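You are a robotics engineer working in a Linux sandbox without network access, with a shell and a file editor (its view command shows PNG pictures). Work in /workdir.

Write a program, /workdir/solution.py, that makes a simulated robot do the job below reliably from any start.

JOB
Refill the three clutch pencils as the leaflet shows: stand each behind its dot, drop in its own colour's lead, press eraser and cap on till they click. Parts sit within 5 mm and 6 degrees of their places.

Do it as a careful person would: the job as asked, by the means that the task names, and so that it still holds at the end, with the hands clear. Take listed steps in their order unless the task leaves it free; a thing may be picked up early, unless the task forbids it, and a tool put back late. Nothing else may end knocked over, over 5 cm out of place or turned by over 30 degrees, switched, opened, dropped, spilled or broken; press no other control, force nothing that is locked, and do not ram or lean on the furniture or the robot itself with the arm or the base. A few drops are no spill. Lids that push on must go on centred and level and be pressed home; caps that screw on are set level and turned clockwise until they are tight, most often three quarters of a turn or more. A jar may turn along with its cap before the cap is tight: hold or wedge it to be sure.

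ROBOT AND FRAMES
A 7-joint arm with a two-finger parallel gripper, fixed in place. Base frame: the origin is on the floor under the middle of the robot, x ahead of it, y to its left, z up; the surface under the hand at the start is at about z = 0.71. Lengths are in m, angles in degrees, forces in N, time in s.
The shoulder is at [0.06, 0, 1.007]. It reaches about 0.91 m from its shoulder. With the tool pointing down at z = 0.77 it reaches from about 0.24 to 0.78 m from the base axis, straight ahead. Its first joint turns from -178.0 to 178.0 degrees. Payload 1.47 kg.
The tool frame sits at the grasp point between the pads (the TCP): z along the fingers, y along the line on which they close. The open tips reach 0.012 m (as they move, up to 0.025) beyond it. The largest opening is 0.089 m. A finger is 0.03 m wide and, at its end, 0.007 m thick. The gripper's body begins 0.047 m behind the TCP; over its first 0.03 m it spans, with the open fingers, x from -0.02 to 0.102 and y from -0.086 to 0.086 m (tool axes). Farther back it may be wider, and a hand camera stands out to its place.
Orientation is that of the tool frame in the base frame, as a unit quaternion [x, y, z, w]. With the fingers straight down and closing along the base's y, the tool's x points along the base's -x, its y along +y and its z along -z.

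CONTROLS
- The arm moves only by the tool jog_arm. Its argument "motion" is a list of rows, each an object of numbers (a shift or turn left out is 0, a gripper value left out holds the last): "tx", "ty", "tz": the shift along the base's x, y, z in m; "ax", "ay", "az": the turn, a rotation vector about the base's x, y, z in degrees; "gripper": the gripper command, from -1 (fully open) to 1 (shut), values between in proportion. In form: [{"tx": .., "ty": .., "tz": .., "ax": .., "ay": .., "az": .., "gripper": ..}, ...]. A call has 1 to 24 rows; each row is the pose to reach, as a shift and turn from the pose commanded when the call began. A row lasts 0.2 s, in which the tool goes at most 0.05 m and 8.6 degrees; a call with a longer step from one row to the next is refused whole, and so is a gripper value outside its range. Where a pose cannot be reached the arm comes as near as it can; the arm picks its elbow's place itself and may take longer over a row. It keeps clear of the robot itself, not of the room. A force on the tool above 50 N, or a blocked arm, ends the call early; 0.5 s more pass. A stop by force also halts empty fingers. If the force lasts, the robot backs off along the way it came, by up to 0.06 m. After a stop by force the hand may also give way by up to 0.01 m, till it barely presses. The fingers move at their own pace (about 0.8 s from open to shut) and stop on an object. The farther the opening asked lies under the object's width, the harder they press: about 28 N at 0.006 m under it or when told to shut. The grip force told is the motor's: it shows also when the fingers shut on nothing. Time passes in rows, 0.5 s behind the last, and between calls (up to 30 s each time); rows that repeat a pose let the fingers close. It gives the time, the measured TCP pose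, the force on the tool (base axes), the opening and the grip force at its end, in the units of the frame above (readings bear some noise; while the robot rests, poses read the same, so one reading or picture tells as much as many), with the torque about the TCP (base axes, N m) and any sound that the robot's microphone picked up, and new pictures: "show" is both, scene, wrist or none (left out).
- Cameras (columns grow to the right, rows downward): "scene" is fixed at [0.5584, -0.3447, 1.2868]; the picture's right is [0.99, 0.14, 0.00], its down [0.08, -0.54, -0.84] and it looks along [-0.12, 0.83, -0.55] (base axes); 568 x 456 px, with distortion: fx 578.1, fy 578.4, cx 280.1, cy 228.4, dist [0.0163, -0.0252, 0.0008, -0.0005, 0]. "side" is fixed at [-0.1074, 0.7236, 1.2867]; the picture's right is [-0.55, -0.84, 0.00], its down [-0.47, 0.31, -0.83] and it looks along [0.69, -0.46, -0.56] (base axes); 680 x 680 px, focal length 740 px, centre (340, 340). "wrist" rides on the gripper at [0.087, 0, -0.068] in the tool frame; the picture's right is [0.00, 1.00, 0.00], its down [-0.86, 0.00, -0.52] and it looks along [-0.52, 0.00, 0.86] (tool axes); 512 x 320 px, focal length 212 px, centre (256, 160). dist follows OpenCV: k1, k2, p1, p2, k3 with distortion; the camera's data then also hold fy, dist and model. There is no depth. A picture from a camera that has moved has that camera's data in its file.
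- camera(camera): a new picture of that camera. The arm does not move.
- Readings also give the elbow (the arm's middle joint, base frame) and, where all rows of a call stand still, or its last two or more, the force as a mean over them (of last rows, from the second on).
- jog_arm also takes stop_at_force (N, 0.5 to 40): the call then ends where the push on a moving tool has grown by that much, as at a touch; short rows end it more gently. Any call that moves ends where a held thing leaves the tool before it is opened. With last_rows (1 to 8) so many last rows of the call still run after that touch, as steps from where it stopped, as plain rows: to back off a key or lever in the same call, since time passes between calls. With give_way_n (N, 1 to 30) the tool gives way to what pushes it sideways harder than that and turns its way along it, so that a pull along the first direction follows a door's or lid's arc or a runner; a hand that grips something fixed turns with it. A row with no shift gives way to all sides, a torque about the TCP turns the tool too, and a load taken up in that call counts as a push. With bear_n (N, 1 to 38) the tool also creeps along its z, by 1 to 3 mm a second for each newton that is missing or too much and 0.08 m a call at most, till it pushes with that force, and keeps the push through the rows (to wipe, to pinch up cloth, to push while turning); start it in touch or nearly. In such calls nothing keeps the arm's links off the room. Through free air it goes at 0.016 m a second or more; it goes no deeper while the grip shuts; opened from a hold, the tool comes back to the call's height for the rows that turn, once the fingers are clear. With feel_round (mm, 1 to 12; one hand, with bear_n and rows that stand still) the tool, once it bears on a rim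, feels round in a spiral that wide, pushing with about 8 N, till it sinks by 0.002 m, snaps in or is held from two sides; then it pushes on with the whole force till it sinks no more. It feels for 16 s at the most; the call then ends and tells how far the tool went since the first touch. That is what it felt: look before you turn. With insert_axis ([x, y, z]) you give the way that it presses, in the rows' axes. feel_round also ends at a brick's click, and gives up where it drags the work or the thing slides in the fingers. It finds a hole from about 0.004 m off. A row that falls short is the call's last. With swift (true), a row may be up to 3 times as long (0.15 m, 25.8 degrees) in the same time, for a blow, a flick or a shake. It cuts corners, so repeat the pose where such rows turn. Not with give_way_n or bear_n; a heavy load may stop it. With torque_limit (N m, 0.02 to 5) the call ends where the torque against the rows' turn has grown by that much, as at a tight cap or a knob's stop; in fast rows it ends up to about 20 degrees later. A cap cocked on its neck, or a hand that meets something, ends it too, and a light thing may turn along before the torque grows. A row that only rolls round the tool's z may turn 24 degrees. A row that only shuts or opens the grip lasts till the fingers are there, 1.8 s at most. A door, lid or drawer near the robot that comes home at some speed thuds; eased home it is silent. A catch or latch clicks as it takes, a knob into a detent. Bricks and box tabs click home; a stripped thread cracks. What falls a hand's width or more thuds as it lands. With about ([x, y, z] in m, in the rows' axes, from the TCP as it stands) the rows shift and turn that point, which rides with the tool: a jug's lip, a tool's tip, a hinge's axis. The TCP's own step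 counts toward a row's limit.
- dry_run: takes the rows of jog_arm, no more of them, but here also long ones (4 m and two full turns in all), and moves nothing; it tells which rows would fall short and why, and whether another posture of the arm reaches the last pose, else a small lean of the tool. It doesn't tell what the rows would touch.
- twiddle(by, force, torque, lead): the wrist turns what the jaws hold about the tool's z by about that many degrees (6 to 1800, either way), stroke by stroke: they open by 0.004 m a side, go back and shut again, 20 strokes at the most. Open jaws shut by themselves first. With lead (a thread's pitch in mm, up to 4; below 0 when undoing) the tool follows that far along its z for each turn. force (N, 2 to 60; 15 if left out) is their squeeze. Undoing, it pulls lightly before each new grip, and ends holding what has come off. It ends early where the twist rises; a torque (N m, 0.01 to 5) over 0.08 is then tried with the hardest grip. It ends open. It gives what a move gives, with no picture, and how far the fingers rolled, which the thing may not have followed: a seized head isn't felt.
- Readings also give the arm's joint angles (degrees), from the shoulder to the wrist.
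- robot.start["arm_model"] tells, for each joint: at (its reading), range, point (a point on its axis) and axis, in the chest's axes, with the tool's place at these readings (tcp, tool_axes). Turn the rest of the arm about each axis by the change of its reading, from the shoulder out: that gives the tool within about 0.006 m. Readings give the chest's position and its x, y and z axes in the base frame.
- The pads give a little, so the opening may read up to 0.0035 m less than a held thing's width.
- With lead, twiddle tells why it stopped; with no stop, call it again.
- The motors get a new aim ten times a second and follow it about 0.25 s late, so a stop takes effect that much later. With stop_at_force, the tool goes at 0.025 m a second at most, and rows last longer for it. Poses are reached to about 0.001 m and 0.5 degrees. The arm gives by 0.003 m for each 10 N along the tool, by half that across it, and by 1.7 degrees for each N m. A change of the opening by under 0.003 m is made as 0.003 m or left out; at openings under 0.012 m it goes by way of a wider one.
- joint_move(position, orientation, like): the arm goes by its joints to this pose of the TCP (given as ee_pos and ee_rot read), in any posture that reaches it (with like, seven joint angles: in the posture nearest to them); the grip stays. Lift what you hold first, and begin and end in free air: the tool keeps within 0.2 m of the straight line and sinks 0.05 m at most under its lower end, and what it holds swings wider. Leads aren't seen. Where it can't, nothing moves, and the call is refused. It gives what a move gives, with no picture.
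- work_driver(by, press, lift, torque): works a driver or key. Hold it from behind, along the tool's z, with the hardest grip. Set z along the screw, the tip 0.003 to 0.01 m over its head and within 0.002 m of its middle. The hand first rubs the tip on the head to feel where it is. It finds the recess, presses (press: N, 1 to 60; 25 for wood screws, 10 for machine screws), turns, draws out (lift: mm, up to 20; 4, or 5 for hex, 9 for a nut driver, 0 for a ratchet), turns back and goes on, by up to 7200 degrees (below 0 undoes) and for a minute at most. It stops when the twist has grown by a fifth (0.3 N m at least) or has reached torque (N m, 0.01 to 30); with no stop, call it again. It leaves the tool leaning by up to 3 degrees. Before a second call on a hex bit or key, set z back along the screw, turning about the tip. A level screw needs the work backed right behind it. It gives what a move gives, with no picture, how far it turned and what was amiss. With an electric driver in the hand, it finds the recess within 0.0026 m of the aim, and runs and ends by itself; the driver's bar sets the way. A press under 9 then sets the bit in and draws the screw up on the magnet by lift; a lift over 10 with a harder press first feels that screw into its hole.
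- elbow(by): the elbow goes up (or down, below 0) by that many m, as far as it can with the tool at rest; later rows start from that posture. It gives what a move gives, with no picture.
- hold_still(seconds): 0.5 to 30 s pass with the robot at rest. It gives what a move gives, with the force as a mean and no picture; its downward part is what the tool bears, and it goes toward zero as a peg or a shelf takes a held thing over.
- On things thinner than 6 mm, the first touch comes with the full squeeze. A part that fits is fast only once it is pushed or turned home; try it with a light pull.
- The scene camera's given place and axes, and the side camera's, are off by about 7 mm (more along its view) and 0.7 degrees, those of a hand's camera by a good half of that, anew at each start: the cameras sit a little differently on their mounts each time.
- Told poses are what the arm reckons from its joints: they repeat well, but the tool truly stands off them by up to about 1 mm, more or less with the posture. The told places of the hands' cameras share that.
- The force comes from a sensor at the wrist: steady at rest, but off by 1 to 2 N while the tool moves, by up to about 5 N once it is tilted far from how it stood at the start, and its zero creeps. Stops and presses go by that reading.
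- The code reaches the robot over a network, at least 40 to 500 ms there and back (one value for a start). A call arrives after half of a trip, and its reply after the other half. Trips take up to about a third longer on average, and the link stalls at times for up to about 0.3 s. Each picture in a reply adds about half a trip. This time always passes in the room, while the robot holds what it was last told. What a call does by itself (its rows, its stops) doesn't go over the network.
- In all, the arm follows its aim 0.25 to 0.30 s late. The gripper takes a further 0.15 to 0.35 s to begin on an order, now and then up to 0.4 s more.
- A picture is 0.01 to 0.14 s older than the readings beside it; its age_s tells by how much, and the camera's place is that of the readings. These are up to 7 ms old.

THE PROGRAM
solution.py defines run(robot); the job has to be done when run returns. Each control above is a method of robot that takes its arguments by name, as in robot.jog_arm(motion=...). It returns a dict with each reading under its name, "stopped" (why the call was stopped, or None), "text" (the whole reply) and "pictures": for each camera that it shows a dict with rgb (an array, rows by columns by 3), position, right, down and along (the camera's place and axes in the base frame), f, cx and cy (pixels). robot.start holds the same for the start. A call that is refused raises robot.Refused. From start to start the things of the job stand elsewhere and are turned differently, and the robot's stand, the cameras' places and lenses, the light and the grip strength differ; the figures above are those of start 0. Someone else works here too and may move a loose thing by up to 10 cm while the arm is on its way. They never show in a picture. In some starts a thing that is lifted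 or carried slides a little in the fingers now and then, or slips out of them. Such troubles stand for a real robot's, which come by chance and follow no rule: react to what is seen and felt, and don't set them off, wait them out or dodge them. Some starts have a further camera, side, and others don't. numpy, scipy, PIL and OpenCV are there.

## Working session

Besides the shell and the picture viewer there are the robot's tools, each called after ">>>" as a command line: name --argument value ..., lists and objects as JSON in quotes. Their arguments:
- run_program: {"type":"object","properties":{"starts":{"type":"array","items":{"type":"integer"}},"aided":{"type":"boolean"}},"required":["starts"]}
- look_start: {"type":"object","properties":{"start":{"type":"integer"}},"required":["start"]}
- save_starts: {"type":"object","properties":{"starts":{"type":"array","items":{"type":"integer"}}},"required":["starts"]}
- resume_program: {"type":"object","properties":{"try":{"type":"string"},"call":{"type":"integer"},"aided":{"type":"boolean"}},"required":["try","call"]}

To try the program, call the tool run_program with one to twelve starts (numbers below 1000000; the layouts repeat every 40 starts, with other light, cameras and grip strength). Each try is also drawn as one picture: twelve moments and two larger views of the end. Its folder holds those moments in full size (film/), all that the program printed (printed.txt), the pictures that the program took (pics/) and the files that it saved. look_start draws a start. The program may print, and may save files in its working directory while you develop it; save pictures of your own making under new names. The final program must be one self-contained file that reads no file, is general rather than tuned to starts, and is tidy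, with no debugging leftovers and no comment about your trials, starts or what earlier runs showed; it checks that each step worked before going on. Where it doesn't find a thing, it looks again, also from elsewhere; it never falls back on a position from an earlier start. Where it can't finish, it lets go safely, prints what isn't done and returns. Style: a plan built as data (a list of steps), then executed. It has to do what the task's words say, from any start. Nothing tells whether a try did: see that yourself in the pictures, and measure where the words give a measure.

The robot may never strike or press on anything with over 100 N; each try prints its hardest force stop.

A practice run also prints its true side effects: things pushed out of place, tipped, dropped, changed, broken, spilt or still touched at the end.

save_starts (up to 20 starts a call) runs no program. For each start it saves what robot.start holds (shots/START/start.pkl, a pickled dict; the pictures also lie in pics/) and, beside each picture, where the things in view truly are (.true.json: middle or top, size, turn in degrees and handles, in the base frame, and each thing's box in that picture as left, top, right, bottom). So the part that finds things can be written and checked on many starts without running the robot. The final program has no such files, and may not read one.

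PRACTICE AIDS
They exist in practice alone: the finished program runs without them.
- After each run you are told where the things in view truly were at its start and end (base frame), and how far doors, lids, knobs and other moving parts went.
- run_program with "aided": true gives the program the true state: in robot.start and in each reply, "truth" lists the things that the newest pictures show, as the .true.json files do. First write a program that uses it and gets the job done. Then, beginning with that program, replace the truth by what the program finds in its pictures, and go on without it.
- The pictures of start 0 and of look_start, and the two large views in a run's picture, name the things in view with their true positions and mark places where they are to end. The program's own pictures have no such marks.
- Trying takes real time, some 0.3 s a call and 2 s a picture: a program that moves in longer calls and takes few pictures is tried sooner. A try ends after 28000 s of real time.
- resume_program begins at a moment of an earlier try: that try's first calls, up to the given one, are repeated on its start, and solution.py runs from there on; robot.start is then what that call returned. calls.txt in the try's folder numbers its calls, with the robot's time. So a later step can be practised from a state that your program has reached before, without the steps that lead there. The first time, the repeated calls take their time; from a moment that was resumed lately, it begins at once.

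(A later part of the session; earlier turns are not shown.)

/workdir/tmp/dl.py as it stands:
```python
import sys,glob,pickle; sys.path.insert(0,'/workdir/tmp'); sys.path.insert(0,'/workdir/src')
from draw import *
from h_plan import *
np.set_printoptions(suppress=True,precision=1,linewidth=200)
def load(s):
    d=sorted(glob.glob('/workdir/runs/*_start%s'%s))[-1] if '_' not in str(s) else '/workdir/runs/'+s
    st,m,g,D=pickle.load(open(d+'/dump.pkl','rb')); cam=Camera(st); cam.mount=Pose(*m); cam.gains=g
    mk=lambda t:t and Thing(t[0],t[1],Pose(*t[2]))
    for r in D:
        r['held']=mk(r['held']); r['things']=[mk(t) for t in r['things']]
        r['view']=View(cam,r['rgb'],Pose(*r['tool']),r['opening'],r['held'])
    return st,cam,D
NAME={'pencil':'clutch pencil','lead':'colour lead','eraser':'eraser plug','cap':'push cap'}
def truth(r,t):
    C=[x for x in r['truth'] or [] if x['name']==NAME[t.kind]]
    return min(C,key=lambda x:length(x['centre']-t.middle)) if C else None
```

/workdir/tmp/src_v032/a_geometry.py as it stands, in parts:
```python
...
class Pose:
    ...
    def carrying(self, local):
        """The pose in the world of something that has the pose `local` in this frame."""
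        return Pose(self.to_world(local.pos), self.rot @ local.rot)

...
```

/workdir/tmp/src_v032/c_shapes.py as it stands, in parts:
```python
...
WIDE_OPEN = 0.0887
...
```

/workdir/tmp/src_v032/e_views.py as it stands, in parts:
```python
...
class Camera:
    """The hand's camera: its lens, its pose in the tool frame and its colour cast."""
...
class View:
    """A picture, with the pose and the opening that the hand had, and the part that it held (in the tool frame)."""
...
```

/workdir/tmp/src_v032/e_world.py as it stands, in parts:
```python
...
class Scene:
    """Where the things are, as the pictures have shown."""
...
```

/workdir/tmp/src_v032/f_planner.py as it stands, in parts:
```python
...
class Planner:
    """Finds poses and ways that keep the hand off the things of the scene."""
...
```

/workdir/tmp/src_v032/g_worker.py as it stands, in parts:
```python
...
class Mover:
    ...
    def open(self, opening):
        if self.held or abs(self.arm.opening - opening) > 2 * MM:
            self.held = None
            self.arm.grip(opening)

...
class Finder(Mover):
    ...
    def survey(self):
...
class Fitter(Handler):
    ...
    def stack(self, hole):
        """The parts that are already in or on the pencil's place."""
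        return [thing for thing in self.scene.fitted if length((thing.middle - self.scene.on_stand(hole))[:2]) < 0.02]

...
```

>>> run_program --starts '[140,141,142,143,144,145,146,147,148,149,150,151]'

```text
start 140: the program ran to its end; ended at 1130 s after 521 calls; force stops 0; side effects: none; picture: runs/032_start140/film.png
truly, at the start (base frame, m): pencil stand middle [0.493, 0.485, 0.738], turned -43.0 degrees; clutch pencil middle [0.239, 0.597, 0.738], turned 144.0 degrees; colour lead middle [0.689, 0.301, 0.769], turned -45.0 degrees; clutch pencil middle [0.267, 0.636, 0.738], turned 144.0 degrees; colour lead middle [0.626, 0.364, 0.769], turned -45.0 degrees; clutch pencil middle [0.211, 0.558, 0.738], turned 144.0 degrees; colour lead middle [0.657, 0.333, 0.769], turned -45.0 degrees; eraser plug middle [0.64, 0.181, 0.714], turned -138.0 degrees; push cap middle [0.619, 0.23, 0.735], turned -45.0 degrees; eraser plug middle [0.74, 0.299, 0.714], turned 179.0 degrees; push cap middle [0.58, 0.253, 0.728], turned -148.0 degrees; push cap middle [0.555, 0.294, 0.735], turned -45.0 degrees; pencil rest middle [0.236, 0.599, 0.723], turned -36.0 degrees
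truly, at the end (base frame, m): pencil stand middle [0.493, 0.485, 0.738], turned -43.0 degrees; clutch pencil middle [0.459, 0.524, 0.785], turned 149.0 degrees; colour lead middle [0.46, 0.523, 0.781], turned -107.0 degrees; clutch pencil middle [0.496, 0.49, 0.785], turned 150.0 degrees; colour lead middle [0.496, 0.489, 0.781], turned -45.0 degrees; clutch pencil middle [0.535, 0.454, 0.785], turned -57.0 degrees; colour lead middle [0.535, 0.455, 0.781], turned -32.0 degrees; eraser plug middle [0.534, 0.455, 0.85], turned -100.0 degrees; push cap middle [0.46, 0.523, 0.848], turned -45.0 degrees; eraser plug middle [0.46, 0.523, 0.85], turned 141.0 degrees; push cap middle [0.497, 0.489, 0.848], turned -89.0 degrees; push cap middle [0.534, 0.455, 0.848], turned -45.0 degrees; pencil leaflet middle [0.62, 0.621, 0.843], turned -49.0 degrees; refill rack middle [0.622, 0.297, 0.735], turned -45.0 degrees; pencil rest middle [0.236, 0.598, 0.723], turned -36.0 degrees; television middle [0.699, 0.823, 1.012], turned -45.0 degrees
truly, parts that move: top grey drawer slides from 0 (shut) to 400 (open) mm: 0 at the start, 0 to 0 on the way, 0 at the end
All three pencils are refilled.

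start 141: the program ran to its end; ended at 967 s after 461 calls; force stops 0; side effects: none; picture: runs/032_start141/film.png
truly, at the start (base frame, m): pencil stand middle [0.527, 0.349, 0.738], turned -26.0 degrees; clutch pencil middle [0.31, 0.48, 0.738], turned 155.0 degrees; colour lead middle [0.725, 0.195, 0.769], turned -45.0 degrees; clutch pencil middle [0.33, 0.523, 0.738], turned 155.0 degrees; colour lead middle [0.661, 0.258, 0.769], turned -45.0 degrees; clutch pencil middle [0.29, 0.436, 0.738], turned 155.0 degrees; colour lead middle [0.693, 0.227, 0.769], turned -45.0 degrees; eraser plug middle [0.753, 0.211, 0.714], turned 51.0 degrees; push cap middle [0.654, 0.124, 0.735], turned -45.0 degrees; eraser plug middle [0.658, 0.191, 0.723], turned -45.0 degrees; push cap middle [0.622, 0.156, 0.735], turned -45.0 degrees; eraser plug middle [0.58, 0.116, 0.714], turned 77.0 degrees; push cap middle [0.59, 0.188, 0.735], turned -45.0 degrees; pencil rest middle [0.307, 0.481, 0.723], turned -25.0 degrees; eraser middle [0.332, 0.658, 0.716], turned -30.0 degrees; pencil leaflet middle [0.666, 0.517, 0.843], turned -53.0 degrees
truly, at the end (base frame, m): pencil stand middle [0.527, 0.349, 0.738], turned -26.0 degrees; clutch pencil middle [0.484, 0.377, 0.785], turned 120.0 degrees; colour lead middle [0.484, 0.376, 0.781], turned -121.0 degrees; clutch pencil middle [0.529, 0.355, 0.785], turned 118.0 degrees; colour lead middle [0.53, 0.354, 0.781], turned -46.0 degrees; clutch pencil middle [0.574, 0.331, 0.785], turned -75.0 degrees; colour lead middle [0.574, 0.332, 0.781], turned -42.0 degrees; push cap middle [0.485, 0.376, 0.848], turned -44.0 degrees; eraser plug middle [0.485, 0.376, 0.85], turned -15.0 degrees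; push cap middle [0.529, 0.354, 0.848], turned -77.0 degrees; eraser plug middle [0.529, 0.354, 0.85], turned -93.0 degrees; push cap middle [0.574, 0.332, 0.848], turned -90.0 degrees; pencil leaflet middle [0.666, 0.517, 0.843], turned -53.0 degrees; refill rack middle [0.657, 0.191, 0.735], turned -45.0 degrees; pencil rest middle [0.307, 0.481, 0.723], turned -25.0 degrees; top grey drawer middle [0.446, 0.432, 0.549], slid to 0.0 (shut 0.0, open 0.4)
truly, parts that move: remote volume down button slides from 0 (shut) to 2 (open) mm: -0 at the start, -0 to -0 on the way, -0 at the end; top grey drawer slides from 0 (shut) to 400 (open) mm: 0 at the start, 0 to 0 on the way, 0 at the end
All three pencils are refilled.

start 142: the program ran to its end; ended at 1273 s after 582 calls; force stops 0; side effects: none; picture: runs/032_start142/film.png
truly, at the start (base frame, m): pencil stand middle [0.361, 0.319, 0.738], turned -74.0 degrees; clutch pencil middle [0.196, 0.46, 0.738], turned 117.0 degrees; colour lead middle [0.583, 0.195, 0.769], turned -45.0 degrees; clutch pencil middle [0.239, 0.482, 0.738], turned 117.0 degrees; colour lead middle [0.52, 0.258, 0.769], turned -45.0 degrees; clutch pencil middle [0.153, 0.438, 0.738], turned 117.0 degrees; colour lead middle [0.551, 0.226, 0.769], turned -45.0 degrees; eraser plug middle [0.569, 0.123, 0.714], turned -53.0 degrees; push cap middle [0.513, 0.124, 0.735], turned -45.0 degrees; eraser plug middle [0.595, 0.226, 0.714], turned 54.0 degrees; push cap middle [0.481, 0.156, 0.735], turned -45.0 degrees; eraser plug middle [0.633, 0.194, 0.714], turned 155.0 degrees; push cap middle [0.454, 0.201, 0.728], turned 55.0 degrees; refill rack middle [0.516, 0.191, 0.735], turned -45.0 degrees
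truly, at the end (base frame, m): pencil stand middle [0.361, 0.319, 0.738], turned -74.0 degrees; clutch pencil middle [0.353, 0.369, 0.785], turned 106.0 degrees; colour lead middle [0.353, 0.369, 0.781], turned -105.0 degrees; clutch pencil middle [0.368, 0.321, 0.785], turned 0.0 degrees; colour lead middle [0.367, 0.321, 0.781], turned -45.0 degrees; clutch pencil middle [0.382, 0.272, 0.785], turned 14.0 degrees; colour lead middle [0.381, 0.272, 0.781], turned 4.0 degrees; eraser plug middle [0.381, 0.272, 0.85], turned 61.0 degrees; push cap middle [0.353, 0.368, 0.848], turned -148.0 degrees; eraser plug middle [0.353, 0.368, 0.85], turned -29.0 degrees; push cap middle [0.367, 0.321, 0.848], turned -46.0 degrees; eraser plug middle [0.367, 0.321, 0.85], turned 12.0 degrees; push cap middle [0.381, 0.272, 0.848], turned 45.0 degrees; refill rack middle [0.516, 0.191, 0.735], turned -45.0 degrees; pencil leaflet middle [0.508, 0.53, 0.843], turned -34.0 degrees; pencil rest middle [0.195, 0.463, 0.723], turned -63.0 degrees
truly, parts that move: top grey drawer slides from 0 (shut) to 400 (open) mm: 0 at the start, 0 to 0 on the way, 0 at the end
All three pencils are refilled.

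start 143: the program ran to its end; ended at 1247 s after 500 calls; force stops 0; side effects: none; picture: runs/032_start143/film.png
truly, at the start (base frame, m): pencil stand middle [0.468, 0.289, 0.738], turned 90.0 degrees; clutch pencil middle [0.356, 0.442, 0.738], turned 133.0 degrees; colour lead middle [0.654, 0.124, 0.769], turned -45.0 degrees; clutch pencil middle [0.392, 0.475, 0.738], turned 133.0 degrees; colour lead middle [0.59, 0.188, 0.769], turned -45.0 degrees; clutch pencil middle [0.321, 0.41, 0.738], turned 133.0 degrees; colour lead middle [0.622, 0.156, 0.769], turned -45.0 degrees; eraser plug middle [0.713, 0.185, 0.714], turned 163.0 degrees; push cap middle [0.583, 0.053, 0.735], turned -45.0 degrees; eraser plug middle [0.56, 0.216, 0.714], turned -150.0 degrees; push cap middle [0.552, 0.085, 0.735], turned -45.0 degrees; eraser plug middle [0.619, 0.089, 0.723], turned -45.0 degrees; push cap middle [0.506, 0.125, 0.728], turned 74.0 degrees; refill rack middle [0.587, 0.12, 0.735], turned -45.0 degrees
truly, at the end (base frame, m): pencil stand middle [0.468, 0.289, 0.738], turned 90.0 degrees; clutch pencil middle [0.463, 0.24, 0.785], turned 0.0 degrees; colour lead middle [0.461, 0.24, 0.781], turned -44.0 degrees; clutch pencil middle [0.463, 0.289, 0.785], turned -14.0 degrees; colour lead middle [0.462, 0.29, 0.781], turned -42.0 degrees; clutch pencil middle [0.461, 0.341, 0.785], turned 103.0 degrees; colour lead middle [0.462, 0.339, 0.781], turned -49.0 degrees; eraser plug middle [0.461, 0.34, 0.85], turned 115.0 degrees; push cap middle [0.462, 0.24, 0.848], turned -94.0 degrees; eraser plug middle [0.462, 0.24, 0.85], turned -33.0 degrees; push cap middle [0.462, 0.289, 0.848], turned -104.0 degrees; eraser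 plug middle [0.462, 0.289, 0.85], turned -148.0 degrees; push cap middle [0.461, 0.34, 0.848], turned 105.0 degrees; refill rack middle [0.587, 0.12, 0.735], turned -45.0 degrees; pencil leaflet middle [0.579, 0.506, 0.843], turned -43.0 degrees; pencil rest middle [0.354, 0.445, 0.723], turned -47.0 degrees
truly, parts that move: top grey drawer slides from 0 (shut) to 400 (open) mm: 0 at the start, 0 to 0 on the way, 0 at the end
All three pencils are refilled.

start 144: the program ran to its end; ended at 1215 s after 544 calls; force stops 0; side effects: none; picture: runs/032_start144/film.png
truly, at the start (base frame, m): pencil stand middle [0.375, 0.305, 0.738], turned 46.0 degrees; clutch pencil middle [0.173, 0.49, 0.738], turned 137.0 degrees; colour lead middle [0.619, 0.159, 0.769], turned -45.0 degrees; clutch pencil middle [0.206, 0.525, 0.738], turned 137.0 degrees; colour lead middle [0.555, 0.223, 0.769], turned -45.0 degrees; clutch pencil middle [0.141, 0.455, 0.738], turned 137.0 degrees; colour lead middle [0.587, 0.191, 0.769], turned -45.0 degrees; eraser plug middle [0.583, 0.123, 0.723], turned 128.0 degrees; push cap middle [0.548, 0.089, 0.735], turned -45.0 degrees; eraser plug middle [0.533, 0.019, 0.714], turned -157.0 degrees; push cap middle [0.516, 0.12, 0.735], turned -45.0 degrees; eraser plug middle [0.552, 0.273, 0.714], turned 147.0 degrees; push cap middle [0.479, 0.166, 0.728], turned 147.0 degrees; refill rack middle [0.551, 0.156, 0.735], turned -45.0 degrees; pencil leaflet middle [0.606, 0.437, 0.843], turned -52.0 degrees
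truly, at the end (base frame, m): pencil stand middle [0.375, 0.305, 0.738], turned 46.0 degrees; clutch pencil middle [0.335, 0.273, 0.785], turned 135.0 degrees; colour lead middle [0.335, 0.272, 0.781], turned 27.0 degrees; clutch pencil middle [0.371, 0.309, 0.785], turned 1.0 degrees; colour lead middle [0.37, 0.309, 0.781], turned -42.0 degrees; clutch pencil middle [0.405, 0.347, 0.785], turned 91.0 degrees; colour lead middle [0.405, 0.346, 0.781], turned -43.0 degrees; eraser plug middle [0.335, 0.273, 0.85], turned 112.0 degrees; push cap middle [0.335, 0.273, 0.848], turned -136.0 degrees; eraser plug middle [0.405, 0.346, 0.85], turned 78.0 degrees; push cap middle [0.37, 0.309, 0.848], turned 0.0 degrees; eraser plug middle [0.37, 0.309, 0.85], turned 9.0 degrees; push cap middle [0.405, 0.346, 0.848], turned 15.0 degrees; refill rack middle [0.552, 0.156, 0.735], turned -45.0 degrees; pencil leaflet middle [0.606, 0.437, 0.843], turned -52.0 degrees; pencil rest middle [0.171, 0.492, 0.723], turned -43.0 degrees
truly, parts that move: top grey drawer slides from 0 (shut) to 400 (open) mm: 0 at the start, 0 to 0 on the way, 0 at the end; remote volume down button slides from 0 (shut) to 2 (open) mm: -0 at the start, -0 to -0 on the way, -0 at the end; remote volume up button slides from 0 (shut) to 2 (open) mm: -0 at the start, -0 to -0 on the way, -0 at the end
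press the cap onto the right pencil: the green cap slipped out of the fingers
All three pencils are refilled.

start 145: the program ran to its end; ended at 1160 s after 548 calls; force stops 0; side effects: none; picture: runs/032_start145/film.png
truly, at the start (base frame, m): pencil stand middle [0.339, 0.395, 0.738], turned -71.0 degrees; clutch pencil middle [0.129, 0.589, 0.738], turned 121.0 degrees; colour lead middle [0.589, 0.286, 0.769], turned -46.0 degrees; clutch pencil middle [0.17, 0.614, 0.738], turned 121.0 degrees; colour lead middle [0.527, 0.351, 0.769], turned -46.0 degrees; clutch pencil middle [0.088, 0.564, 0.738], turned 121.0 degrees; colour lead middle [0.558, 0.319, 0.769], turned -46.0 degrees; eraser plug middle [0.491, 0.317, 0.723], turned -46.0 degrees; push cap middle [0.516, 0.217, 0.735], turned -46.0 degrees; eraser plug middle [0.607, 0.235, 0.714], turned -53.0 degrees; push cap middle [0.507, 0.254, 0.728], turned 61.0 degrees; eraser plug middle [0.452, 0.188, 0.714], turned -108.0 degrees; push cap middle [0.454, 0.282, 0.735], turned -46.0 degrees; refill rack middle [0.522, 0.284, 0.735], turned -46.0 degrees; pencil leaflet middle [0.511, 0.624, 0.843], turned -41.0 degrees
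truly, at the end (base frame, m): pencil stand middle [0.339, 0.395, 0.738], turned -71.0 degrees; clutch pencil middle [0.328, 0.445, 0.785], turned 137.0 degrees; colour lead middle [0.329, 0.445, 0.781], turned -101.0 degrees; clutch pencil middle [0.344, 0.398, 0.785], turned 119.0 degrees; colour lead middle [0.345, 0.398, 0.781], turned -43.0 degrees; clutch pencil middle [0.361, 0.35, 0.785], turned 15.0 degrees; colour lead middle [0.36, 0.349, 0.781], turned -49.0 degrees; eraser plug middle [0.344, 0.397, 0.85], turned -47.0 degrees; push cap middle [0.328, 0.444, 0.848], turned -122.0 degrees; eraser plug middle [0.36, 0.349, 0.85], turned 98.0 degrees; push cap middle [0.344, 0.397, 0.848], turned 0.0 degrees; eraser plug middle [0.328, 0.444, 0.85], turned 3.0 degrees; push cap middle [0.36, 0.349, 0.848], turned 135.0 degrees; refill rack middle [0.522, 0.284, 0.735], turned -46.0 degrees; pencil leaflet middle [0.511, 0.624, 0.843], turned -41.0 degrees; pencil rest middle [0.127, 0.591, 0.723], turned -59.0 degrees
truly, parts that move: top grey drawer slides from 0 (shut) to 400 (open) mm: 0 at the start, 0 to 0 on the way, 0 at the end; remote volume down button slides from 0 (shut) to 2 (open) mm: -0 at the start, -0 to -0 on the way, -0 at the end; remote volume up button slides from 0 (shut) to 2 (open) mm: -0 at the start, -0 to -0 on the way, -0 at the end; remote channel button slides from 0 (shut) to 2 (open) mm: -0 at the start, -0 to -0 on the way, -0 at the end
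stand the left pencil behind its dot: the pink pencil isn't where it was
press an eraser into the left pencil: the eraser slipped out of the fingers
All three pencils are refilled.

start 146: the program ran to its end; ended at 1112 s after 531 calls; force stops 0; side effects: none; picture: runs/032_start146/film.png
truly, at the start (base frame, m): pencil stand middle [0.413, 0.403, 0.738], turned -65.0 degrees; clutch pencil middle [0.205, 0.576, 0.738], turned 119.0 degrees; colour lead middle [0.654, 0.265, 0.769], turned -45.0 degrees; clutch pencil middle [0.247, 0.599, 0.738], turned 119.0 degrees; colour lead middle [0.59, 0.329, 0.769], turned -45.0 degrees; clutch pencil middle [0.163, 0.553, 0.738], turned 119.0 degrees; colour lead middle [0.622, 0.297, 0.769], turned -45.0 degrees; eraser plug middle [0.682, 0.338, 0.714], turned -70.0 degrees; push cap middle [0.583, 0.195, 0.735], turned -45.0 degrees; eraser plug middle [0.514, 0.447, 0.714], turned 7.0 degrees; push cap middle [0.551, 0.226, 0.735], turned -45.0 degrees; eraser plug middle [0.654, 0.185, 0.714], turned -175.0 degrees; push cap middle [0.52, 0.258, 0.735], turned -45.0 degrees; refill rack middle [0.587, 0.262, 0.735], turned -45.0 degrees
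truly, at the end (base frame, m): pencil stand middle [0.413, 0.404, 0.738], turned -65.0 degrees; clutch pencil middle [0.397, 0.452, 0.785], turned 136.0 degrees; colour lead middle [0.397, 0.451, 0.781], turned -119.0 degrees; clutch pencil middle [0.42, 0.405, 0.785], turned -45.0 degrees; colour lead middle [0.418, 0.405, 0.781], turned -45.0 degrees; clutch pencil middle [0.44, 0.359, 0.785], turned -75.0 degrees; colour lead middle [0.44, 0.36, 0.781], turned -45.0 degrees; eraser plug middle [0.398, 0.451, 0.85], turned 133.0 degrees; push cap middle [0.398, 0.451, 0.848], turned -90.0 degrees; eraser plug middle [0.439, 0.36, 0.85], turned 151.0 degrees; push cap middle [0.419, 0.406, 0.848], turned -104.0 degrees; eraser plug middle [0.419, 0.406, 0.85], turned 143.0 degrees; push cap middle [0.439, 0.36, 0.848], turned -45.0 degrees; refill rack middle [0.587, 0.262, 0.735], turned -45.0 degrees; pencil leaflet middle [0.545, 0.638, 0.843], turned -43.0 degrees; pencil rest middle [0.203, 0.579, 0.723], turned -61.0 degrees
truly, parts that move: top grey drawer slides from 0 (shut) to 400 (open) mm: 0 at the start, 0 to 0 on the way, 0 at the end; remote volume up button slides from 0 (shut) to 2 (open) mm: -0 at the start, -0 to -0 on the way, -0 at the end
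All three pencils are refilled.

start 147: the program ran to its end; ended at 868 s after 444 calls; force stops 0; side effects: none; picture: runs/032_start147/film.png
truly, at the start (base frame, m): pencil stand middle [0.532, 0.316, 0.738], turned -54.0 degrees; clutch pencil middle [0.311, 0.48, 0.738], turned 138.0 degrees; colour lead middle [0.796, 0.149, 0.769], turned -44.0 degrees; clutch pencil middle [0.343, 0.516, 0.738], turned 138.0 degrees; colour lead middle [0.731, 0.211, 0.769], turned -44.0 degrees; clutch pencil middle [0.279, 0.445, 0.738], turned 138.0 degrees; colour lead middle [0.764, 0.18, 0.769], turned -44.0 degrees; eraser plug middle [0.632, 0.217, 0.714], turned -180.0 degrees; push cap middle [0.726, 0.077, 0.735], turned -44.0 degrees; eraser plug middle [0.594, 0.175, 0.714], turned -132.0 degrees; push cap middle [0.694, 0.108, 0.735], turned -44.0 degrees; eraser plug middle [0.761, 0.113, 0.723], turned -44.0 degrees; push cap middle [0.662, 0.14, 0.735], turned -44.0 degrees; pencil rest middle [0.309, 0.482, 0.723], turned -42.0 degrees; pencil leaflet middle [0.663, 0.518, 0.843], turned -46.0 degrees
truly, at the end (base frame, m): pencil stand middle [0.532, 0.316, 0.738], turned -54.0 degrees; clutch pencil middle [0.507, 0.361, 0.785], turned 120.0 degrees; colour lead middle [0.508, 0.359, 0.781], turned -32.0 degrees; clutch pencil middle [0.537, 0.32, 0.785], turned 100.0 degrees; colour lead middle [0.537, 0.319, 0.781], turned -51.0 degrees; clutch pencil middle [0.567, 0.278, 0.785], turned -45.0 degrees; colour lead middle [0.567, 0.279, 0.781], turned -44.0 degrees; eraser plug middle [0.507, 0.36, 0.85], turned 117.0 degrees; push cap middle [0.507, 0.36, 0.848], turned -45.0 degrees; eraser plug middle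 [0.567, 0.279, 0.85], turned -101.0 degrees; push cap middle [0.537, 0.319, 0.848], turned -45.0 degrees; eraser plug middle [0.537, 0.319, 0.85], turned -64.0 degrees; push cap middle [0.567, 0.279, 0.848], turned -45.0 degrees; pencil leaflet middle [0.663, 0.518, 0.843], turned -46.0 degrees; refill rack middle [0.729, 0.144, 0.735], turned -44.0 degrees; pencil rest middle [0.309, 0.482, 0.723], turned -42.0 degrees
truly, parts that move: top grey drawer slides from 0 (shut) to 400 (open) mm: 0 at the start, 0 to 0 on the way, 0 at the end; remote volume down button slides from 0 (shut) to 2 (open) mm: -0 at the start, -0 to -0 on the way, -0 at the end; remote volume up button slides from 0 (shut) to 2 (open) mm: -0 at the start, -0 to -0 on the way, -0 at the end
All three pencils are refilled.

start 148: the program ran to its end; ended at 1144 s after 499 calls; force stops 0; side effects: none; picture: runs/032_start148/film.png
truly, at the start (base frame, m): pencil stand middle [0.325, 0.38, 0.738], turned -29.0 degrees; clutch pencil middle [0.145, 0.506, 0.738], turned 157.0 degrees; colour lead middle [0.579, 0.233, 0.769], turned -42.0 degrees; clutch pencil middle [0.164, 0.55, 0.738], turned 157.0 degrees; colour lead middle [0.512, 0.293, 0.769], turned -42.0 degrees; clutch pencil middle [0.127, 0.462, 0.738], turned 157.0 degrees; colour lead middle [0.545, 0.263, 0.769], turned -42.0 degrees; eraser plug middle [0.308, 0.279, 0.714], turned -104.0 degrees; push cap middle [0.512, 0.159, 0.735], turned -42.0 degrees; eraser plug middle [0.495, 0.13, 0.714], turned 132.0 degrees; push cap middle [0.479, 0.189, 0.735], turned -42.0 degrees; eraser plug middle [0.546, 0.196, 0.723], turned -42.0 degrees; push cap middle [0.445, 0.219, 0.735],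 turned -42.0 degrees; refill rack middle [0.512, 0.226, 0.735], turned -42.0 degrees
truly, at the end (base frame, m): pencil stand middle [0.325, 0.38, 0.738], turned -29.0 degrees; clutch pencil middle [0.284, 0.41, 0.785], turned 105.0 degrees; colour lead middle [0.284, 0.409, 0.781], turned -81.0 degrees; clutch pencil middle [0.328, 0.385, 0.785], turned 1.0 degrees; colour lead middle [0.327, 0.385, 0.781], turned -49.0 degrees; clutch pencil middle [0.373, 0.361, 0.785], turned 23.0 degrees; colour lead middle [0.372, 0.361, 0.782], turned -46.0 degrees; eraser plug middle [0.284, 0.409, 0.85], turned 95.0 degrees; push cap middle [0.284, 0.409, 0.848], turned -133.0 degrees; eraser plug middle [0.372, 0.361, 0.85], turned 71.0 degrees; push cap middle [0.327, 0.385, 0.848], turned -163.0 degrees; eraser plug middle [0.327, 0.385, 0.85], turned -102.0 degrees; push cap middle [0.372, 0.361, 0.849], turned -178.0 degrees; pencil leaflet middle [0.507, 0.562, 0.843], turned -39.0 degrees; refill rack middle [0.512, 0.226, 0.735], turned -42.0 degrees; pencil rest middle [0.142, 0.507, 0.723], turned -23.0 degrees
truly, parts that move: remote volume down button slides from 0 (shut) to 2 (open) mm: -0 at the start, -0 to -0 on the way, -0 at the end; top grey drawer slides from 0 (shut) to 400 (open) mm: 0 at the start, 0 to 0 on the way, 0 at the end
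All three pencils are refilled.

start 149: the program ran to its end; ended at 1410 s after 567 calls; force stops 0; side effects: none; picture: runs/032_start149/film.png
truly, at the start (base frame, m): pencil stand middle [0.561, 0.341, 0.738], turned -61.0 degrees; clutch pencil middle [0.353, 0.45, 0.738], turned 136.0 degrees; colour lead middle [0.76, 0.159, 0.769], turned -45.0 degrees; clutch pencil middle [0.386, 0.485, 0.738], turned 136.0 degrees; colour lead middle [0.696, 0.223, 0.769], turned -45.0 degrees; clutch pencil middle [0.32, 0.416, 0.738], turned 136.0 degrees; colour lead middle [0.728, 0.191, 0.769], turned -45.0 degrees; eraser plug middle [0.634, 0.099, 0.714], turned -148.0 degrees; push cap middle [0.689, 0.089, 0.735], turned -45.0 degrees; eraser plug middle [0.578, 0.159, 0.714], turned -153.0 degrees; push cap middle [0.658, 0.12, 0.735], turned -45.0 degrees; eraser plug middle [0.75, 0.217, 0.714], turned 176.0 degrees; push cap middle [0.639, 0.147, 0.728], turned 37.0 degrees; pencil rest middle [0.351, 0.452, 0.723], turned -44.0 degrees; eraser middle [0.367, 0.622, 0.716], turned -30.0 degrees
truly, at the end (base frame, m): pencil stand middle [0.561, 0.341, 0.738], turned -61.0 degrees; clutch pencil middle [0.543, 0.39, 0.785], turned 120.0 degrees; colour lead middle [0.543, 0.389, 0.781], turned -118.0 degrees; clutch pencil middle [0.567, 0.346, 0.785], turned 122.0 degrees; colour lead middle [0.568, 0.344, 0.781], turned -44.0 degrees; clutch pencil middle [0.591, 0.3, 0.785], turned -91.0 degrees; colour lead middle [0.591, 0.301, 0.781], turned -47.0 degrees; eraser plug middle [0.567, 0.345, 0.85], turned 108.0 degrees; push cap middle [0.543, 0.389, 0.848], turned -45.0 degrees; eraser plug middle [0.543, 0.389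, 0.85], turned 144.0 degrees; push cap middle [0.567, 0.345, 0.848], turned -90.0 degrees; push cap middle [0.591, 0.301, 0.848], turned 120.0 degrees; pencil leaflet middle [0.731, 0.497, 0.843], turned -47.0 degrees; refill rack middle [0.693, 0.155, 0.735], turned -45.0 degrees; pencil rest middle [0.351, 0.452, 0.723], turned -44.0 degrees; television middle [0.769, 0.682, 1.012], turned -45.0 degrees
truly, parts that move: top grey drawer slides from 0 (shut) to 400 (open) mm: 0 at the start, 0 to 0 on the way, 0 at the end; remote volume down button slides from 0 (shut) to 2 (open) mm: -0 at the start, -0 to -0 on the way, -0 at the end
All three pencils are refilled.

start 150: the program ran to its end; ended at 1735 s after 704 calls; force stops 0; side effects: none; picture: runs/032_start150/film.png
truly, at the start (base frame, m): pencil stand middle [0.378, 0.375, 0.738], turned -47.0 degrees; clutch pencil middle [0.192, 0.502, 0.738], turned 146.0 degrees; colour lead middle [0.647, 0.243, 0.769], turned -49.0 degrees; clutch pencil middle [0.219, 0.542, 0.738], turned 146.0 degrees; colour lead middle [0.587, 0.31, 0.769], turned -49.0 degrees; clutch pencil middle [0.165, 0.462, 0.738], turned 146.0 degrees; colour lead middle [0.617, 0.276, 0.769], turned -49.0 degrees; eraser plug middle [0.548, 0.339, 0.714], turned -30.0 degrees; push cap middle [0.571, 0.177, 0.735], turned -49.0 degrees; eraser plug middle [0.486, 0.408, 0.714], turned -65.0 degrees; push cap middle [0.542, 0.211, 0.735], turned -49.0 degrees; eraser plug middle [0.497, 0.291, 0.714], turned 125.0 degrees; push cap middle [0.512, 0.245, 0.735], turned -49.0 degrees; pencil rest middle [0.19, 0.503, 0.723], turned -34.0 degrees; pencil leaflet middle [0.583, 0.557, 0.843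], turned -47.0 degrees; eraser middle [0.226, 0.693, 0.716], turned -30.0 degrees
truly, at the end (base frame, m): pencil stand middle [0.378, 0.375, 0.738], turned -47.0 degrees; clutch pencil middle [0.348, 0.416, 0.785], turned 105.0 degrees; colour lead middle [0.349, 0.414, 0.781], turned -100.0 degrees; clutch pencil middle [0.384, 0.378, 0.785], turned 1.0 degrees; colour lead middle [0.383, 0.378, 0.782], turned -40.0 degrees; clutch pencil middle [0.418, 0.343, 0.785], turned -1.0 degrees; colour lead middle [0.416, 0.343, 0.781], turned -13.0 degrees; eraser plug middle [0.612, 0.086, 0.718], turned -11.0 degrees; push cap middle [0.571, 0.177, 0.735], turned -49.0 degrees; eraser plug middle [0.185, 0.493, 0.722], turned 73.0 degrees; push cap middle [0.383, 0.378, 0.849], turned -108.0 degrees; eraser plug middle [0.383, 0.378, 0.85], turned -14.0 degrees; push cap middle [0.512, 0.244, 0.735], turned -49.0 degrees; pencil leaflet middle [0.583, 0.557, 0.843], turned -47.0 degrees; refill rack middle [0.579, 0.243, 0.735], turned -49.0 degrees; pencil rest middle [0.19, 0.503, 0.723], turned -34.0 degrees
truly, parts that move: top grey drawer slides from 0 (shut) to 400 (open) mm: 0 at the start, 0 to 0 on the way, 0 at the end; remote volume down button slides from 0 (shut) to 2 (open) mm: -0 at the start, -0 to -0 on the way, -0 at the end
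the eraser slipped out of the fingers
press an eraser into the left pencil: the eraser isn't on the pencil
press an eraser into the left pencil: the eraser slipped out of the fingers
press an eraser into the left pencil: no further eraser is to be seen where the fingers can take it
press an eraser into the right pencil: no further eraser is to be seen where the fingers can take it
Not done: press an eraser into the left pencil; press an eraser into the right pencil; press the cap onto the left pencil; press the cap onto the right pencil

start 151: the program ran to its end; ended at 1222 s after 578 calls; force stops 0; side effects: none; picture: runs/032_start151/film.png
truly, at the start (base frame, m): pencil stand middle [0.507, 0.46, 0.738], turned -28.0 degrees; clutch pencil middle [0.303, 0.579, 0.738], turned 137.0 degrees; colour lead middle [0.689, 0.301, 0.769], turned -45.0 degrees; clutch pencil middle [0.335, 0.614, 0.738], turned 137.0 degrees; colour lead middle [0.626, 0.364, 0.769], turned -45.0 degrees; clutch pencil middle [0.27, 0.543, 0.738], turned 137.0 degrees; colour lead middle [0.657, 0.333, 0.769], turned -45.0 degrees; eraser plug middle [0.59, 0.329, 0.723], turned -45.0 degrees; push cap middle [0.619, 0.23, 0.735], turned -45.0 degrees; eraser plug middle [0.547, 0.243, 0.714], turned -92.0 degrees; push cap middle [0.587, 0.275, 0.728], turned 59.0 degrees; eraser plug middle [0.633, 0.189, 0.714], turned -165.0 degrees; push cap middle [0.555, 0.294, 0.735], turned -45.0 degrees; pencil rest middle [0.301, 0.58, 0.723], turned -43.0 degrees
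truly, at the end (base frame, m): pencil stand middle [0.507, 0.46, 0.738], turned -28.0 degrees; clutch pencil middle [0.465, 0.489, 0.785], turned 134.0 degrees; colour lead middle [0.466, 0.489, 0.781], turned -105.0 degrees; clutch pencil middle [0.509, 0.465, 0.785], turned 150.0 degrees; colour lead middle [0.51, 0.464, 0.781], turned -44.0 degrees; clutch pencil middle [0.555, 0.441, 0.785], turned -73.0 degrees; colour lead middle [0.555, 0.442, 0.781], turned -43.0 degrees; push cap middle [0.466, 0.488, 0.848], turned -45.0 degrees; eraser plug middle [0.51, 0.464, 0.85], turned 148.0 degrees; push cap middle [0.51, 0.464, 0.848], turned 150.0 degrees; eraser plug middle [0.466, 0.488, 0.85], turned 146.0 degrees; push cap middle [0.554, 0.442, 0.848], turned -44.0 degrees; pencil leaflet middle [0.657, 0.619, 0.843], turned -43.0 degrees; refill rack middle [0.622, 0.297, 0.735], turned -45.0 degrees; pencil rest middle [0.3, 0.58, 0.723], turned -43.0 degrees; television middle [0.699, 0.823, 1.012], turned -45.0 degrees
truly, parts that move: top grey drawer slides from 0 (shut) to 400 (open) mm: 0 at the start, 0 to 0 on the way, 0 at the end; remote volume down button slides from 0 (shut) to 2 (open) mm: -0 at the start, -0 to -0 on the way, -0 at the end
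press the cap onto the middle pencil: the blue cap slipped out of the fingers
All three pencils are refilled.
```

View /workdir/runs/032_start150/film.png

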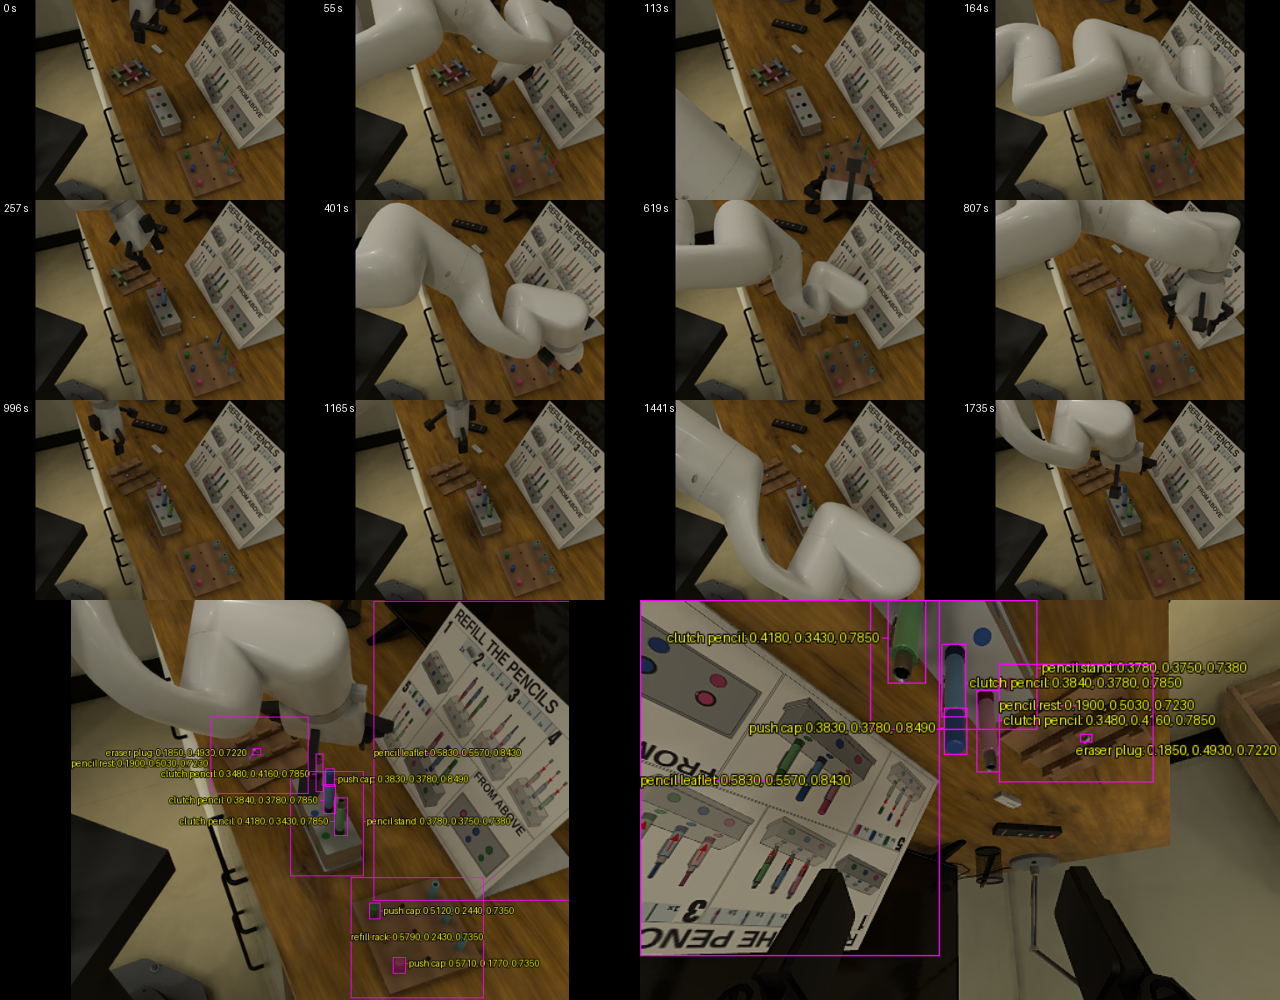

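```bash
cd /workdir/runs/032_start150 && ls; ls pics | wc -l; ls pics | tail -6; cat pics/$(ls pics | tail -2 | grep json | head -1); echo; sed -n '330,345p' calls.txt | cut -c1-220
```

```text
calls.txt
film
film.png
pics
printed.txt
solution.py
330
756_wrist.json
756_wrist.png
767_wrist.json
767_wrist.png
769_wrist.json
769_wrist.png
{"position": [0.4043, 0.2534, 0.975], "right": [-0.9847, -0.1744, 0.0021], "down": [-0.082, 0.4746, 0.8764], "along": [-0.1538, 0.8628, -0.4816], "f": 211.7, "cx": 256.0, "cy": 160.0, "age_s": 0.036}
330 787.7 s jog_arm
331 790.0 s jog_arm
332 792.4 s jog_arm
333 794.0 s jog_arm
334 796.2 s jog_arm
335 798.1 s hold_still
336 799.7 s jog_arm
337 801.4 s jog_arm
338 804.3 s joint_move
339 807.1 s jog_arm
340 813.3 s jog_arm
341 814.4 s jog_arm
342 816.3 s jog_arm
343 818.0 s jog_arm
344 821.8 s joint_move
345 827.0 s jog_arm
```

```bash
cd /workdir/tmp && cat > fl.py <<'E'
from dl import *
import json,os,re
from PIL import Image
def load_final(d):
    d='/workdir/runs/'+d
    st=pickle.load(open('/workdir/shots/0/start.pkl','rb'))
    j0=json.load(open(d+'/pics/000_wrist.json')); 
    cam=Camera(st); cam.focal=j0['f']; cam.centre=np.array([j0['cx'],j0['cy']])-.5
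    px=np.stack(np.meshgrid(*map(np.arange,cam.size)),-1); cam.rays=np.dstack([(px-cam.centre)/cam.focal,np.ones(px.shape[:2])])
    P=[]
    for f in sorted(glob.glob(d+'/pics/*_wrist.json'))[1:]:
        j=json.load(open(f)); R=Rotation.from_matrix(np.column_stack([j[k] for k in('right','down','along')])).as_matrix()
        rot=R@cam.told_mount.rot.T; tool=Pose(np.array(j['position'])-rot@cam.told_mount.pos,rot)
        P.append((int(os.path.basename(f)[:3]),np.array(Image.open(f[:-4]+'png').convert('RGB')),tool))
    class W(Finder):
        def __init__(s): s.camera=cam; s.scene=Scene(); s.planner=Planner(st,cam,s.scene); s.i=0; s.held=None; s.last_seen={}; s.parked=None
        def shoot_from(s,stations):
            out=[]
            for x in filter(None,stations): out.append(View(cam,P[s.i][1],P[s.i][2],WIDE_OPEN)); s.i+=1
            return out
    w=W(); w.survey()
    return w,P
if __name__=='__main__':
    w,P=load_final(sys.argv[1])
    for t in w.scene.things: print(t,t.middle*1000)
    for i,(n,_,tool) in enumerate(P):
        eye=tool.carrying(w.camera.mount); z=eye.rot[:,2]; 
        if n>int(sys.argv[2]): print(i,n,eye.pos*1000,'->',(eye.pos+z*(.715-eye.pos[2])/z[2])[:2]*1000)
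E
python3 fl.py 032_start150 280
```

```text
the stand [377.1 374.5 709.6]
the leaflet [581.8 556.9 709.2]
the rack [577.9 243.  710.9]
the pink pencil [190.3 501.3 737.4]
the blue pencil [216.9 541.  737.7]
the green pencil [163.7 461.3 737.4]
the rest [187.8 502.9 709.6]
the pink lead [645.1 242.1 768.4]
the blue lead [585.9 310.  768.4]
the green lead [615.6 276.2 768.2]
the pink cap [569.7 176.5 736. ]
the blue cap [540.3 210.1 735.1]
the green cap [510.6 244.  735.9]
the eraser [496.1 290.7 714.1]
the eraser [546.6 338.7 714. ]
the eraser [484.4 407.9 713.7]
the eraser [644.5 238.9 724.6]
42 289 [414.7 402.8 987.6] -> [265.9 404.6]
43 291 [415.5 359.2 988.5] -> [264.8 358.6]
44 302 [530.8 407.8 841.8] -> [471.8 456.5]
45 307 [439.7 394.7 841.8] -> [516.1 394.5]
46 314 [473.8 443.1 870.7] -> [475.3 441. ]
47 324 [472.7 389.6 835.6] -> [3907.6  405.2]
48 338 [510.4 368.7 841.7] -> [568.9 319.7]
49 343 [582.1 308.4 841.8] -> [481.1 393.3]
50 350 [473.1 403.  829.7] -> [526.2 358.5]
51 368 [599.2  42.  841.8] -> [637.4 107.6]
52 374 [634.1 128.4 840.2] -> [596.   62.2]
53 380 [637.6  73.7 875.4] -> [652.6  67. ]
54 394 [610.3 208.6 852.2] -> [602.3 247.6]
55 399 [682.6 268.5 851.7] -> [619.3 214.6]
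56 404 [559.3 334.8 965. ] -> [664.6 244.9]
57 411 [604.6 222.  995.3] -> [602.2 216.1]
58 415 [650.9 108.5 965.4] -> [627.2 246.1]
59 420 [596.6 170.8 821.4] -> [616.3  61.6]
60 425 [623.   -1.7 822.1] -> [603.  108.2]
61 429 [ 378.   318.5 1159.5] -> [427.4 363.7]
62 432 [ 176.2  435.7 1159. ] -> [195.2 500.1]
63 434 [ 494.9  117.  1158.8] -> [560.9 133. ]
64 436 [484.4 121.6 964.4] -> [626.1  71. ]
65 438 [583.6  47.9 995.3] -> [621.7 119.2]
66 440 [682.1 -23.1 964.5] -> [606.8 107. ]
67 442 [258.7 319.8 964.7] -> [409.9 322. ]
68 444 [380.8 329.  994.9] -> [365.7 408.3]
69 446 [502.6 340.1 964.8] -> [362.2 390. ]
70 448 [447.5 242.7 964.8] -> [707.3 244.8]
71 451 [563.  200.3 995.5] -> [575. 280.]
72 453 [677.8 159.6 964. ] -> [561.9 256.3]
73 455 [106.  402.8 964.7] -> [220.8 500.9]
74 457 [211.6 463.9 995.7] -> [169.3 533.6]
75 459 [316.7 527.3 964.4] -> [165.6 525.9]
76 462 [162.8 450.  847.4] -> [223.7 501.1]
77 468 [202.6 534.  847.6] -> [162.9 464.7]
78 473 [596.6 172.9 821.5] -> [616.5  63.8]
79 478 [624.1  -0.8 821.6] -> [604.1 109. ]
80 482 [ 284.5  390.  1159.7] -> [320.3 448.8]
81 484 [ 449.5  224.6 1159. ] -> [509.  256.7]
82 487 [ 509.7    0.7 1158.8] -> [576.6  -1.6]
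83 490 [  59.4  450.9 1159.3] -> [ 61.2 518.5]
84 492 [495.8  22.9 963.7] -> [611.4 120.5]
85 495 [616.4  40.9 994.3] -> [601.8 119.8]
86 497 [738.1  60.7 963.5] -> [595.9 111.6]
87 499 [331.5 252.6 964.3] -> [305.5 400.1]
88 501 [412.1 345.2 995.1] -> [348.7 395.7]
89 503 [490.8 438.2 964. ] -> [348.3 386.1]
90 505 [201.  373.9 964. ] -> [125.3 504.2]
91 507 [232.6 492.4 994.9] -> [155.3 518. ]
92 509 [262.2 610.9 964.4] -> [187.6 480.6]
93 511 [485.6 150.4 963.5] -> [560.  281.9]
94 513 [596.7 202.1 994.8] -> [554.9 272. ]
95 515 [706.4 254.5 964.6] -> [556.6 254. ]
96 519 [162.7 450.  848.6] -> [224.6 502.1]
97 524 [204.  533.6 848.9] -> [163.9 463.4]
98 529 [596.8 174.3 822.6] -> [616.6  63.5]
99 534 [624.5  -0.3 822.3] -> [604.4 108.8]
100 540 [164.  450.1 849.5] -> [225.7 502.4]
101 545 [201.9 534.6 849.6] -> [161.9 464. ]
102 551 [546.9 199.6 964.3] -> [615.4  80.2]
103 555 [565.6  80.8 994.9] -> [627.7  27.8]
104 558 [584.9 -41.1 964.9] -> [610.1  94.2]
105 565 [162.1 450.7 848.9] -> [223.5 502.9]
106 570 [204.2 533.6 848.7] -> [164.1 463.5]
107 575 [597.9 173.4 820.9] -> [618.   63.5]
108 580 [624.3  -0.1 821.3] -> [605.  109.2]
109 585 [681.8 212.5 852.9] -> [618.4 265.3]
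110 591 [613.9 275.1 852.2] -> [677.2 222.1]
111 595 [ 377.7  318.5 1159.4] -> [429.9 365.6]
112 597 [ 175.9  434.9 1159.8] -> [196.1 502.3]
113 600 [ 494.9  116.2 1159.9] -> [561.2 132.1]
114 603 [518.2 248.9 964.4] -> [660.9 197.5]
115 605 [630.2 201.  995.2] -> [644.7 280.4]
116 607 [744.4 154.8 964.1] -> [627.3 250.8]
117 609 [258.3 321.1 963.9] -> [409.5 320.9]
118 611 [380.2 329.4 994.9] -> [365.  408.6]
119 613 [503.1 340.6 963.7] -> [360.5 390.5]
120 615 [105.4 403.6 964.3] -> [220.2 499.9]
121 617 [211.8 464.2 995.1] -> [170.  534.1]
122 620 [316.3 527.  964. ] -> [165.7 526. ]
123 622 [447.6 242.8 964.4] -> [705.5 244.3]
124 624 [562.4 200.6 995.5] -> [575.2 279.6]
125 626 [677.4 159.5 963.8] -> [561.9 255.6]
126 629 [161.8 451.  849.3] -> [223.9 503.7]
127 634 [204.1 533.3 848.6] -> [164.2 462.9]
128 639 [596.2 171.9 821.8] -> [616.3  61.7]
129 645 [623.6  -2.3 821.2] -> [603.4 107.5]
130 650 [612.2 206.1 852. ] -> [604.8 244.8]
131 655 [679.2 270.7 851.8] -> [616.2 217.2]
132 660 [591.3 234.  851.9] -> [604.8 315.4]
133 665 [643.3 311.  851.8] -> [580.6 258. ]
134 670 [ 285.9  389.2 1159.2] -> [321.3 448.3]
135 672 [ 449.7  225.2 1159. ] -> [509.3 257.2]
136 674 [ 510.4   -0.3 1159.2] -> [579.   -2.2]
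137 677 [  59.1  449.7 1159.5] -> [ 62.5 518.8]
138 679 [526.9 178.6 964.4] -> [600.7 310. ]
139 681 [636.7 231.9 995.4] -> [595.5 300.9]
140 683 [746.6 286.1 964.1] -> [596.  285.5]
141 685 [332.7 252.5 963.8] -> [304.9 400.1]
142 687 [411.6 344.6 995. ] -> [348.8 396.4]
143 689 [490.  439.6 964.2] -> [349.1 386.6]
144 691 [201.1 373.7 963.9] -> [124.9 502.9]
145 694 [232.1 491.3 994.9] -> [155.8 517.2]
146 696 [262.3 610.7 964.5] -> [188.3 480.3]
147 698 [485.6 150.4 964.4] -> [560.1 281.3]
148 700 [597.5 201.7 995.2] -> [555.4 271.2]
149 702 [707.4 254.4 964. ] -> [556.2 253.1]
150 705 [163.3 451.2 850.2] -> [224.7 503.8]
151 710 [203.6 534.4 848.9] -> [163.6 464.1]
152 718 [ 838.1  276.5 1001.9] -> [891.8 320. ]
153 722 [ 848.4  230.3 1004.2] -> [905.2 274.7]
154 726 [ 889.5  173.3 1003.3] -> [1013.9  273.6]
155 730 [502.1 298.  847.4] -> [571.9 178.6]
156 735 [578.9 123.7 848.2] -> [508.3 242.7]
157 741 [574.4 264.6 873.8] -> [552.3 224.6]
158 754 [443.1 355.1 992.7] -> [370.8 354. ]
159 756 [442.4 398.2 991.3] -> [370.5 397.2]
160 767 [250.2 379.7 969.8] -> [713.7 381.8]
161 769 [402.5 250.4 969.9] -> [319.3 706.9]
```

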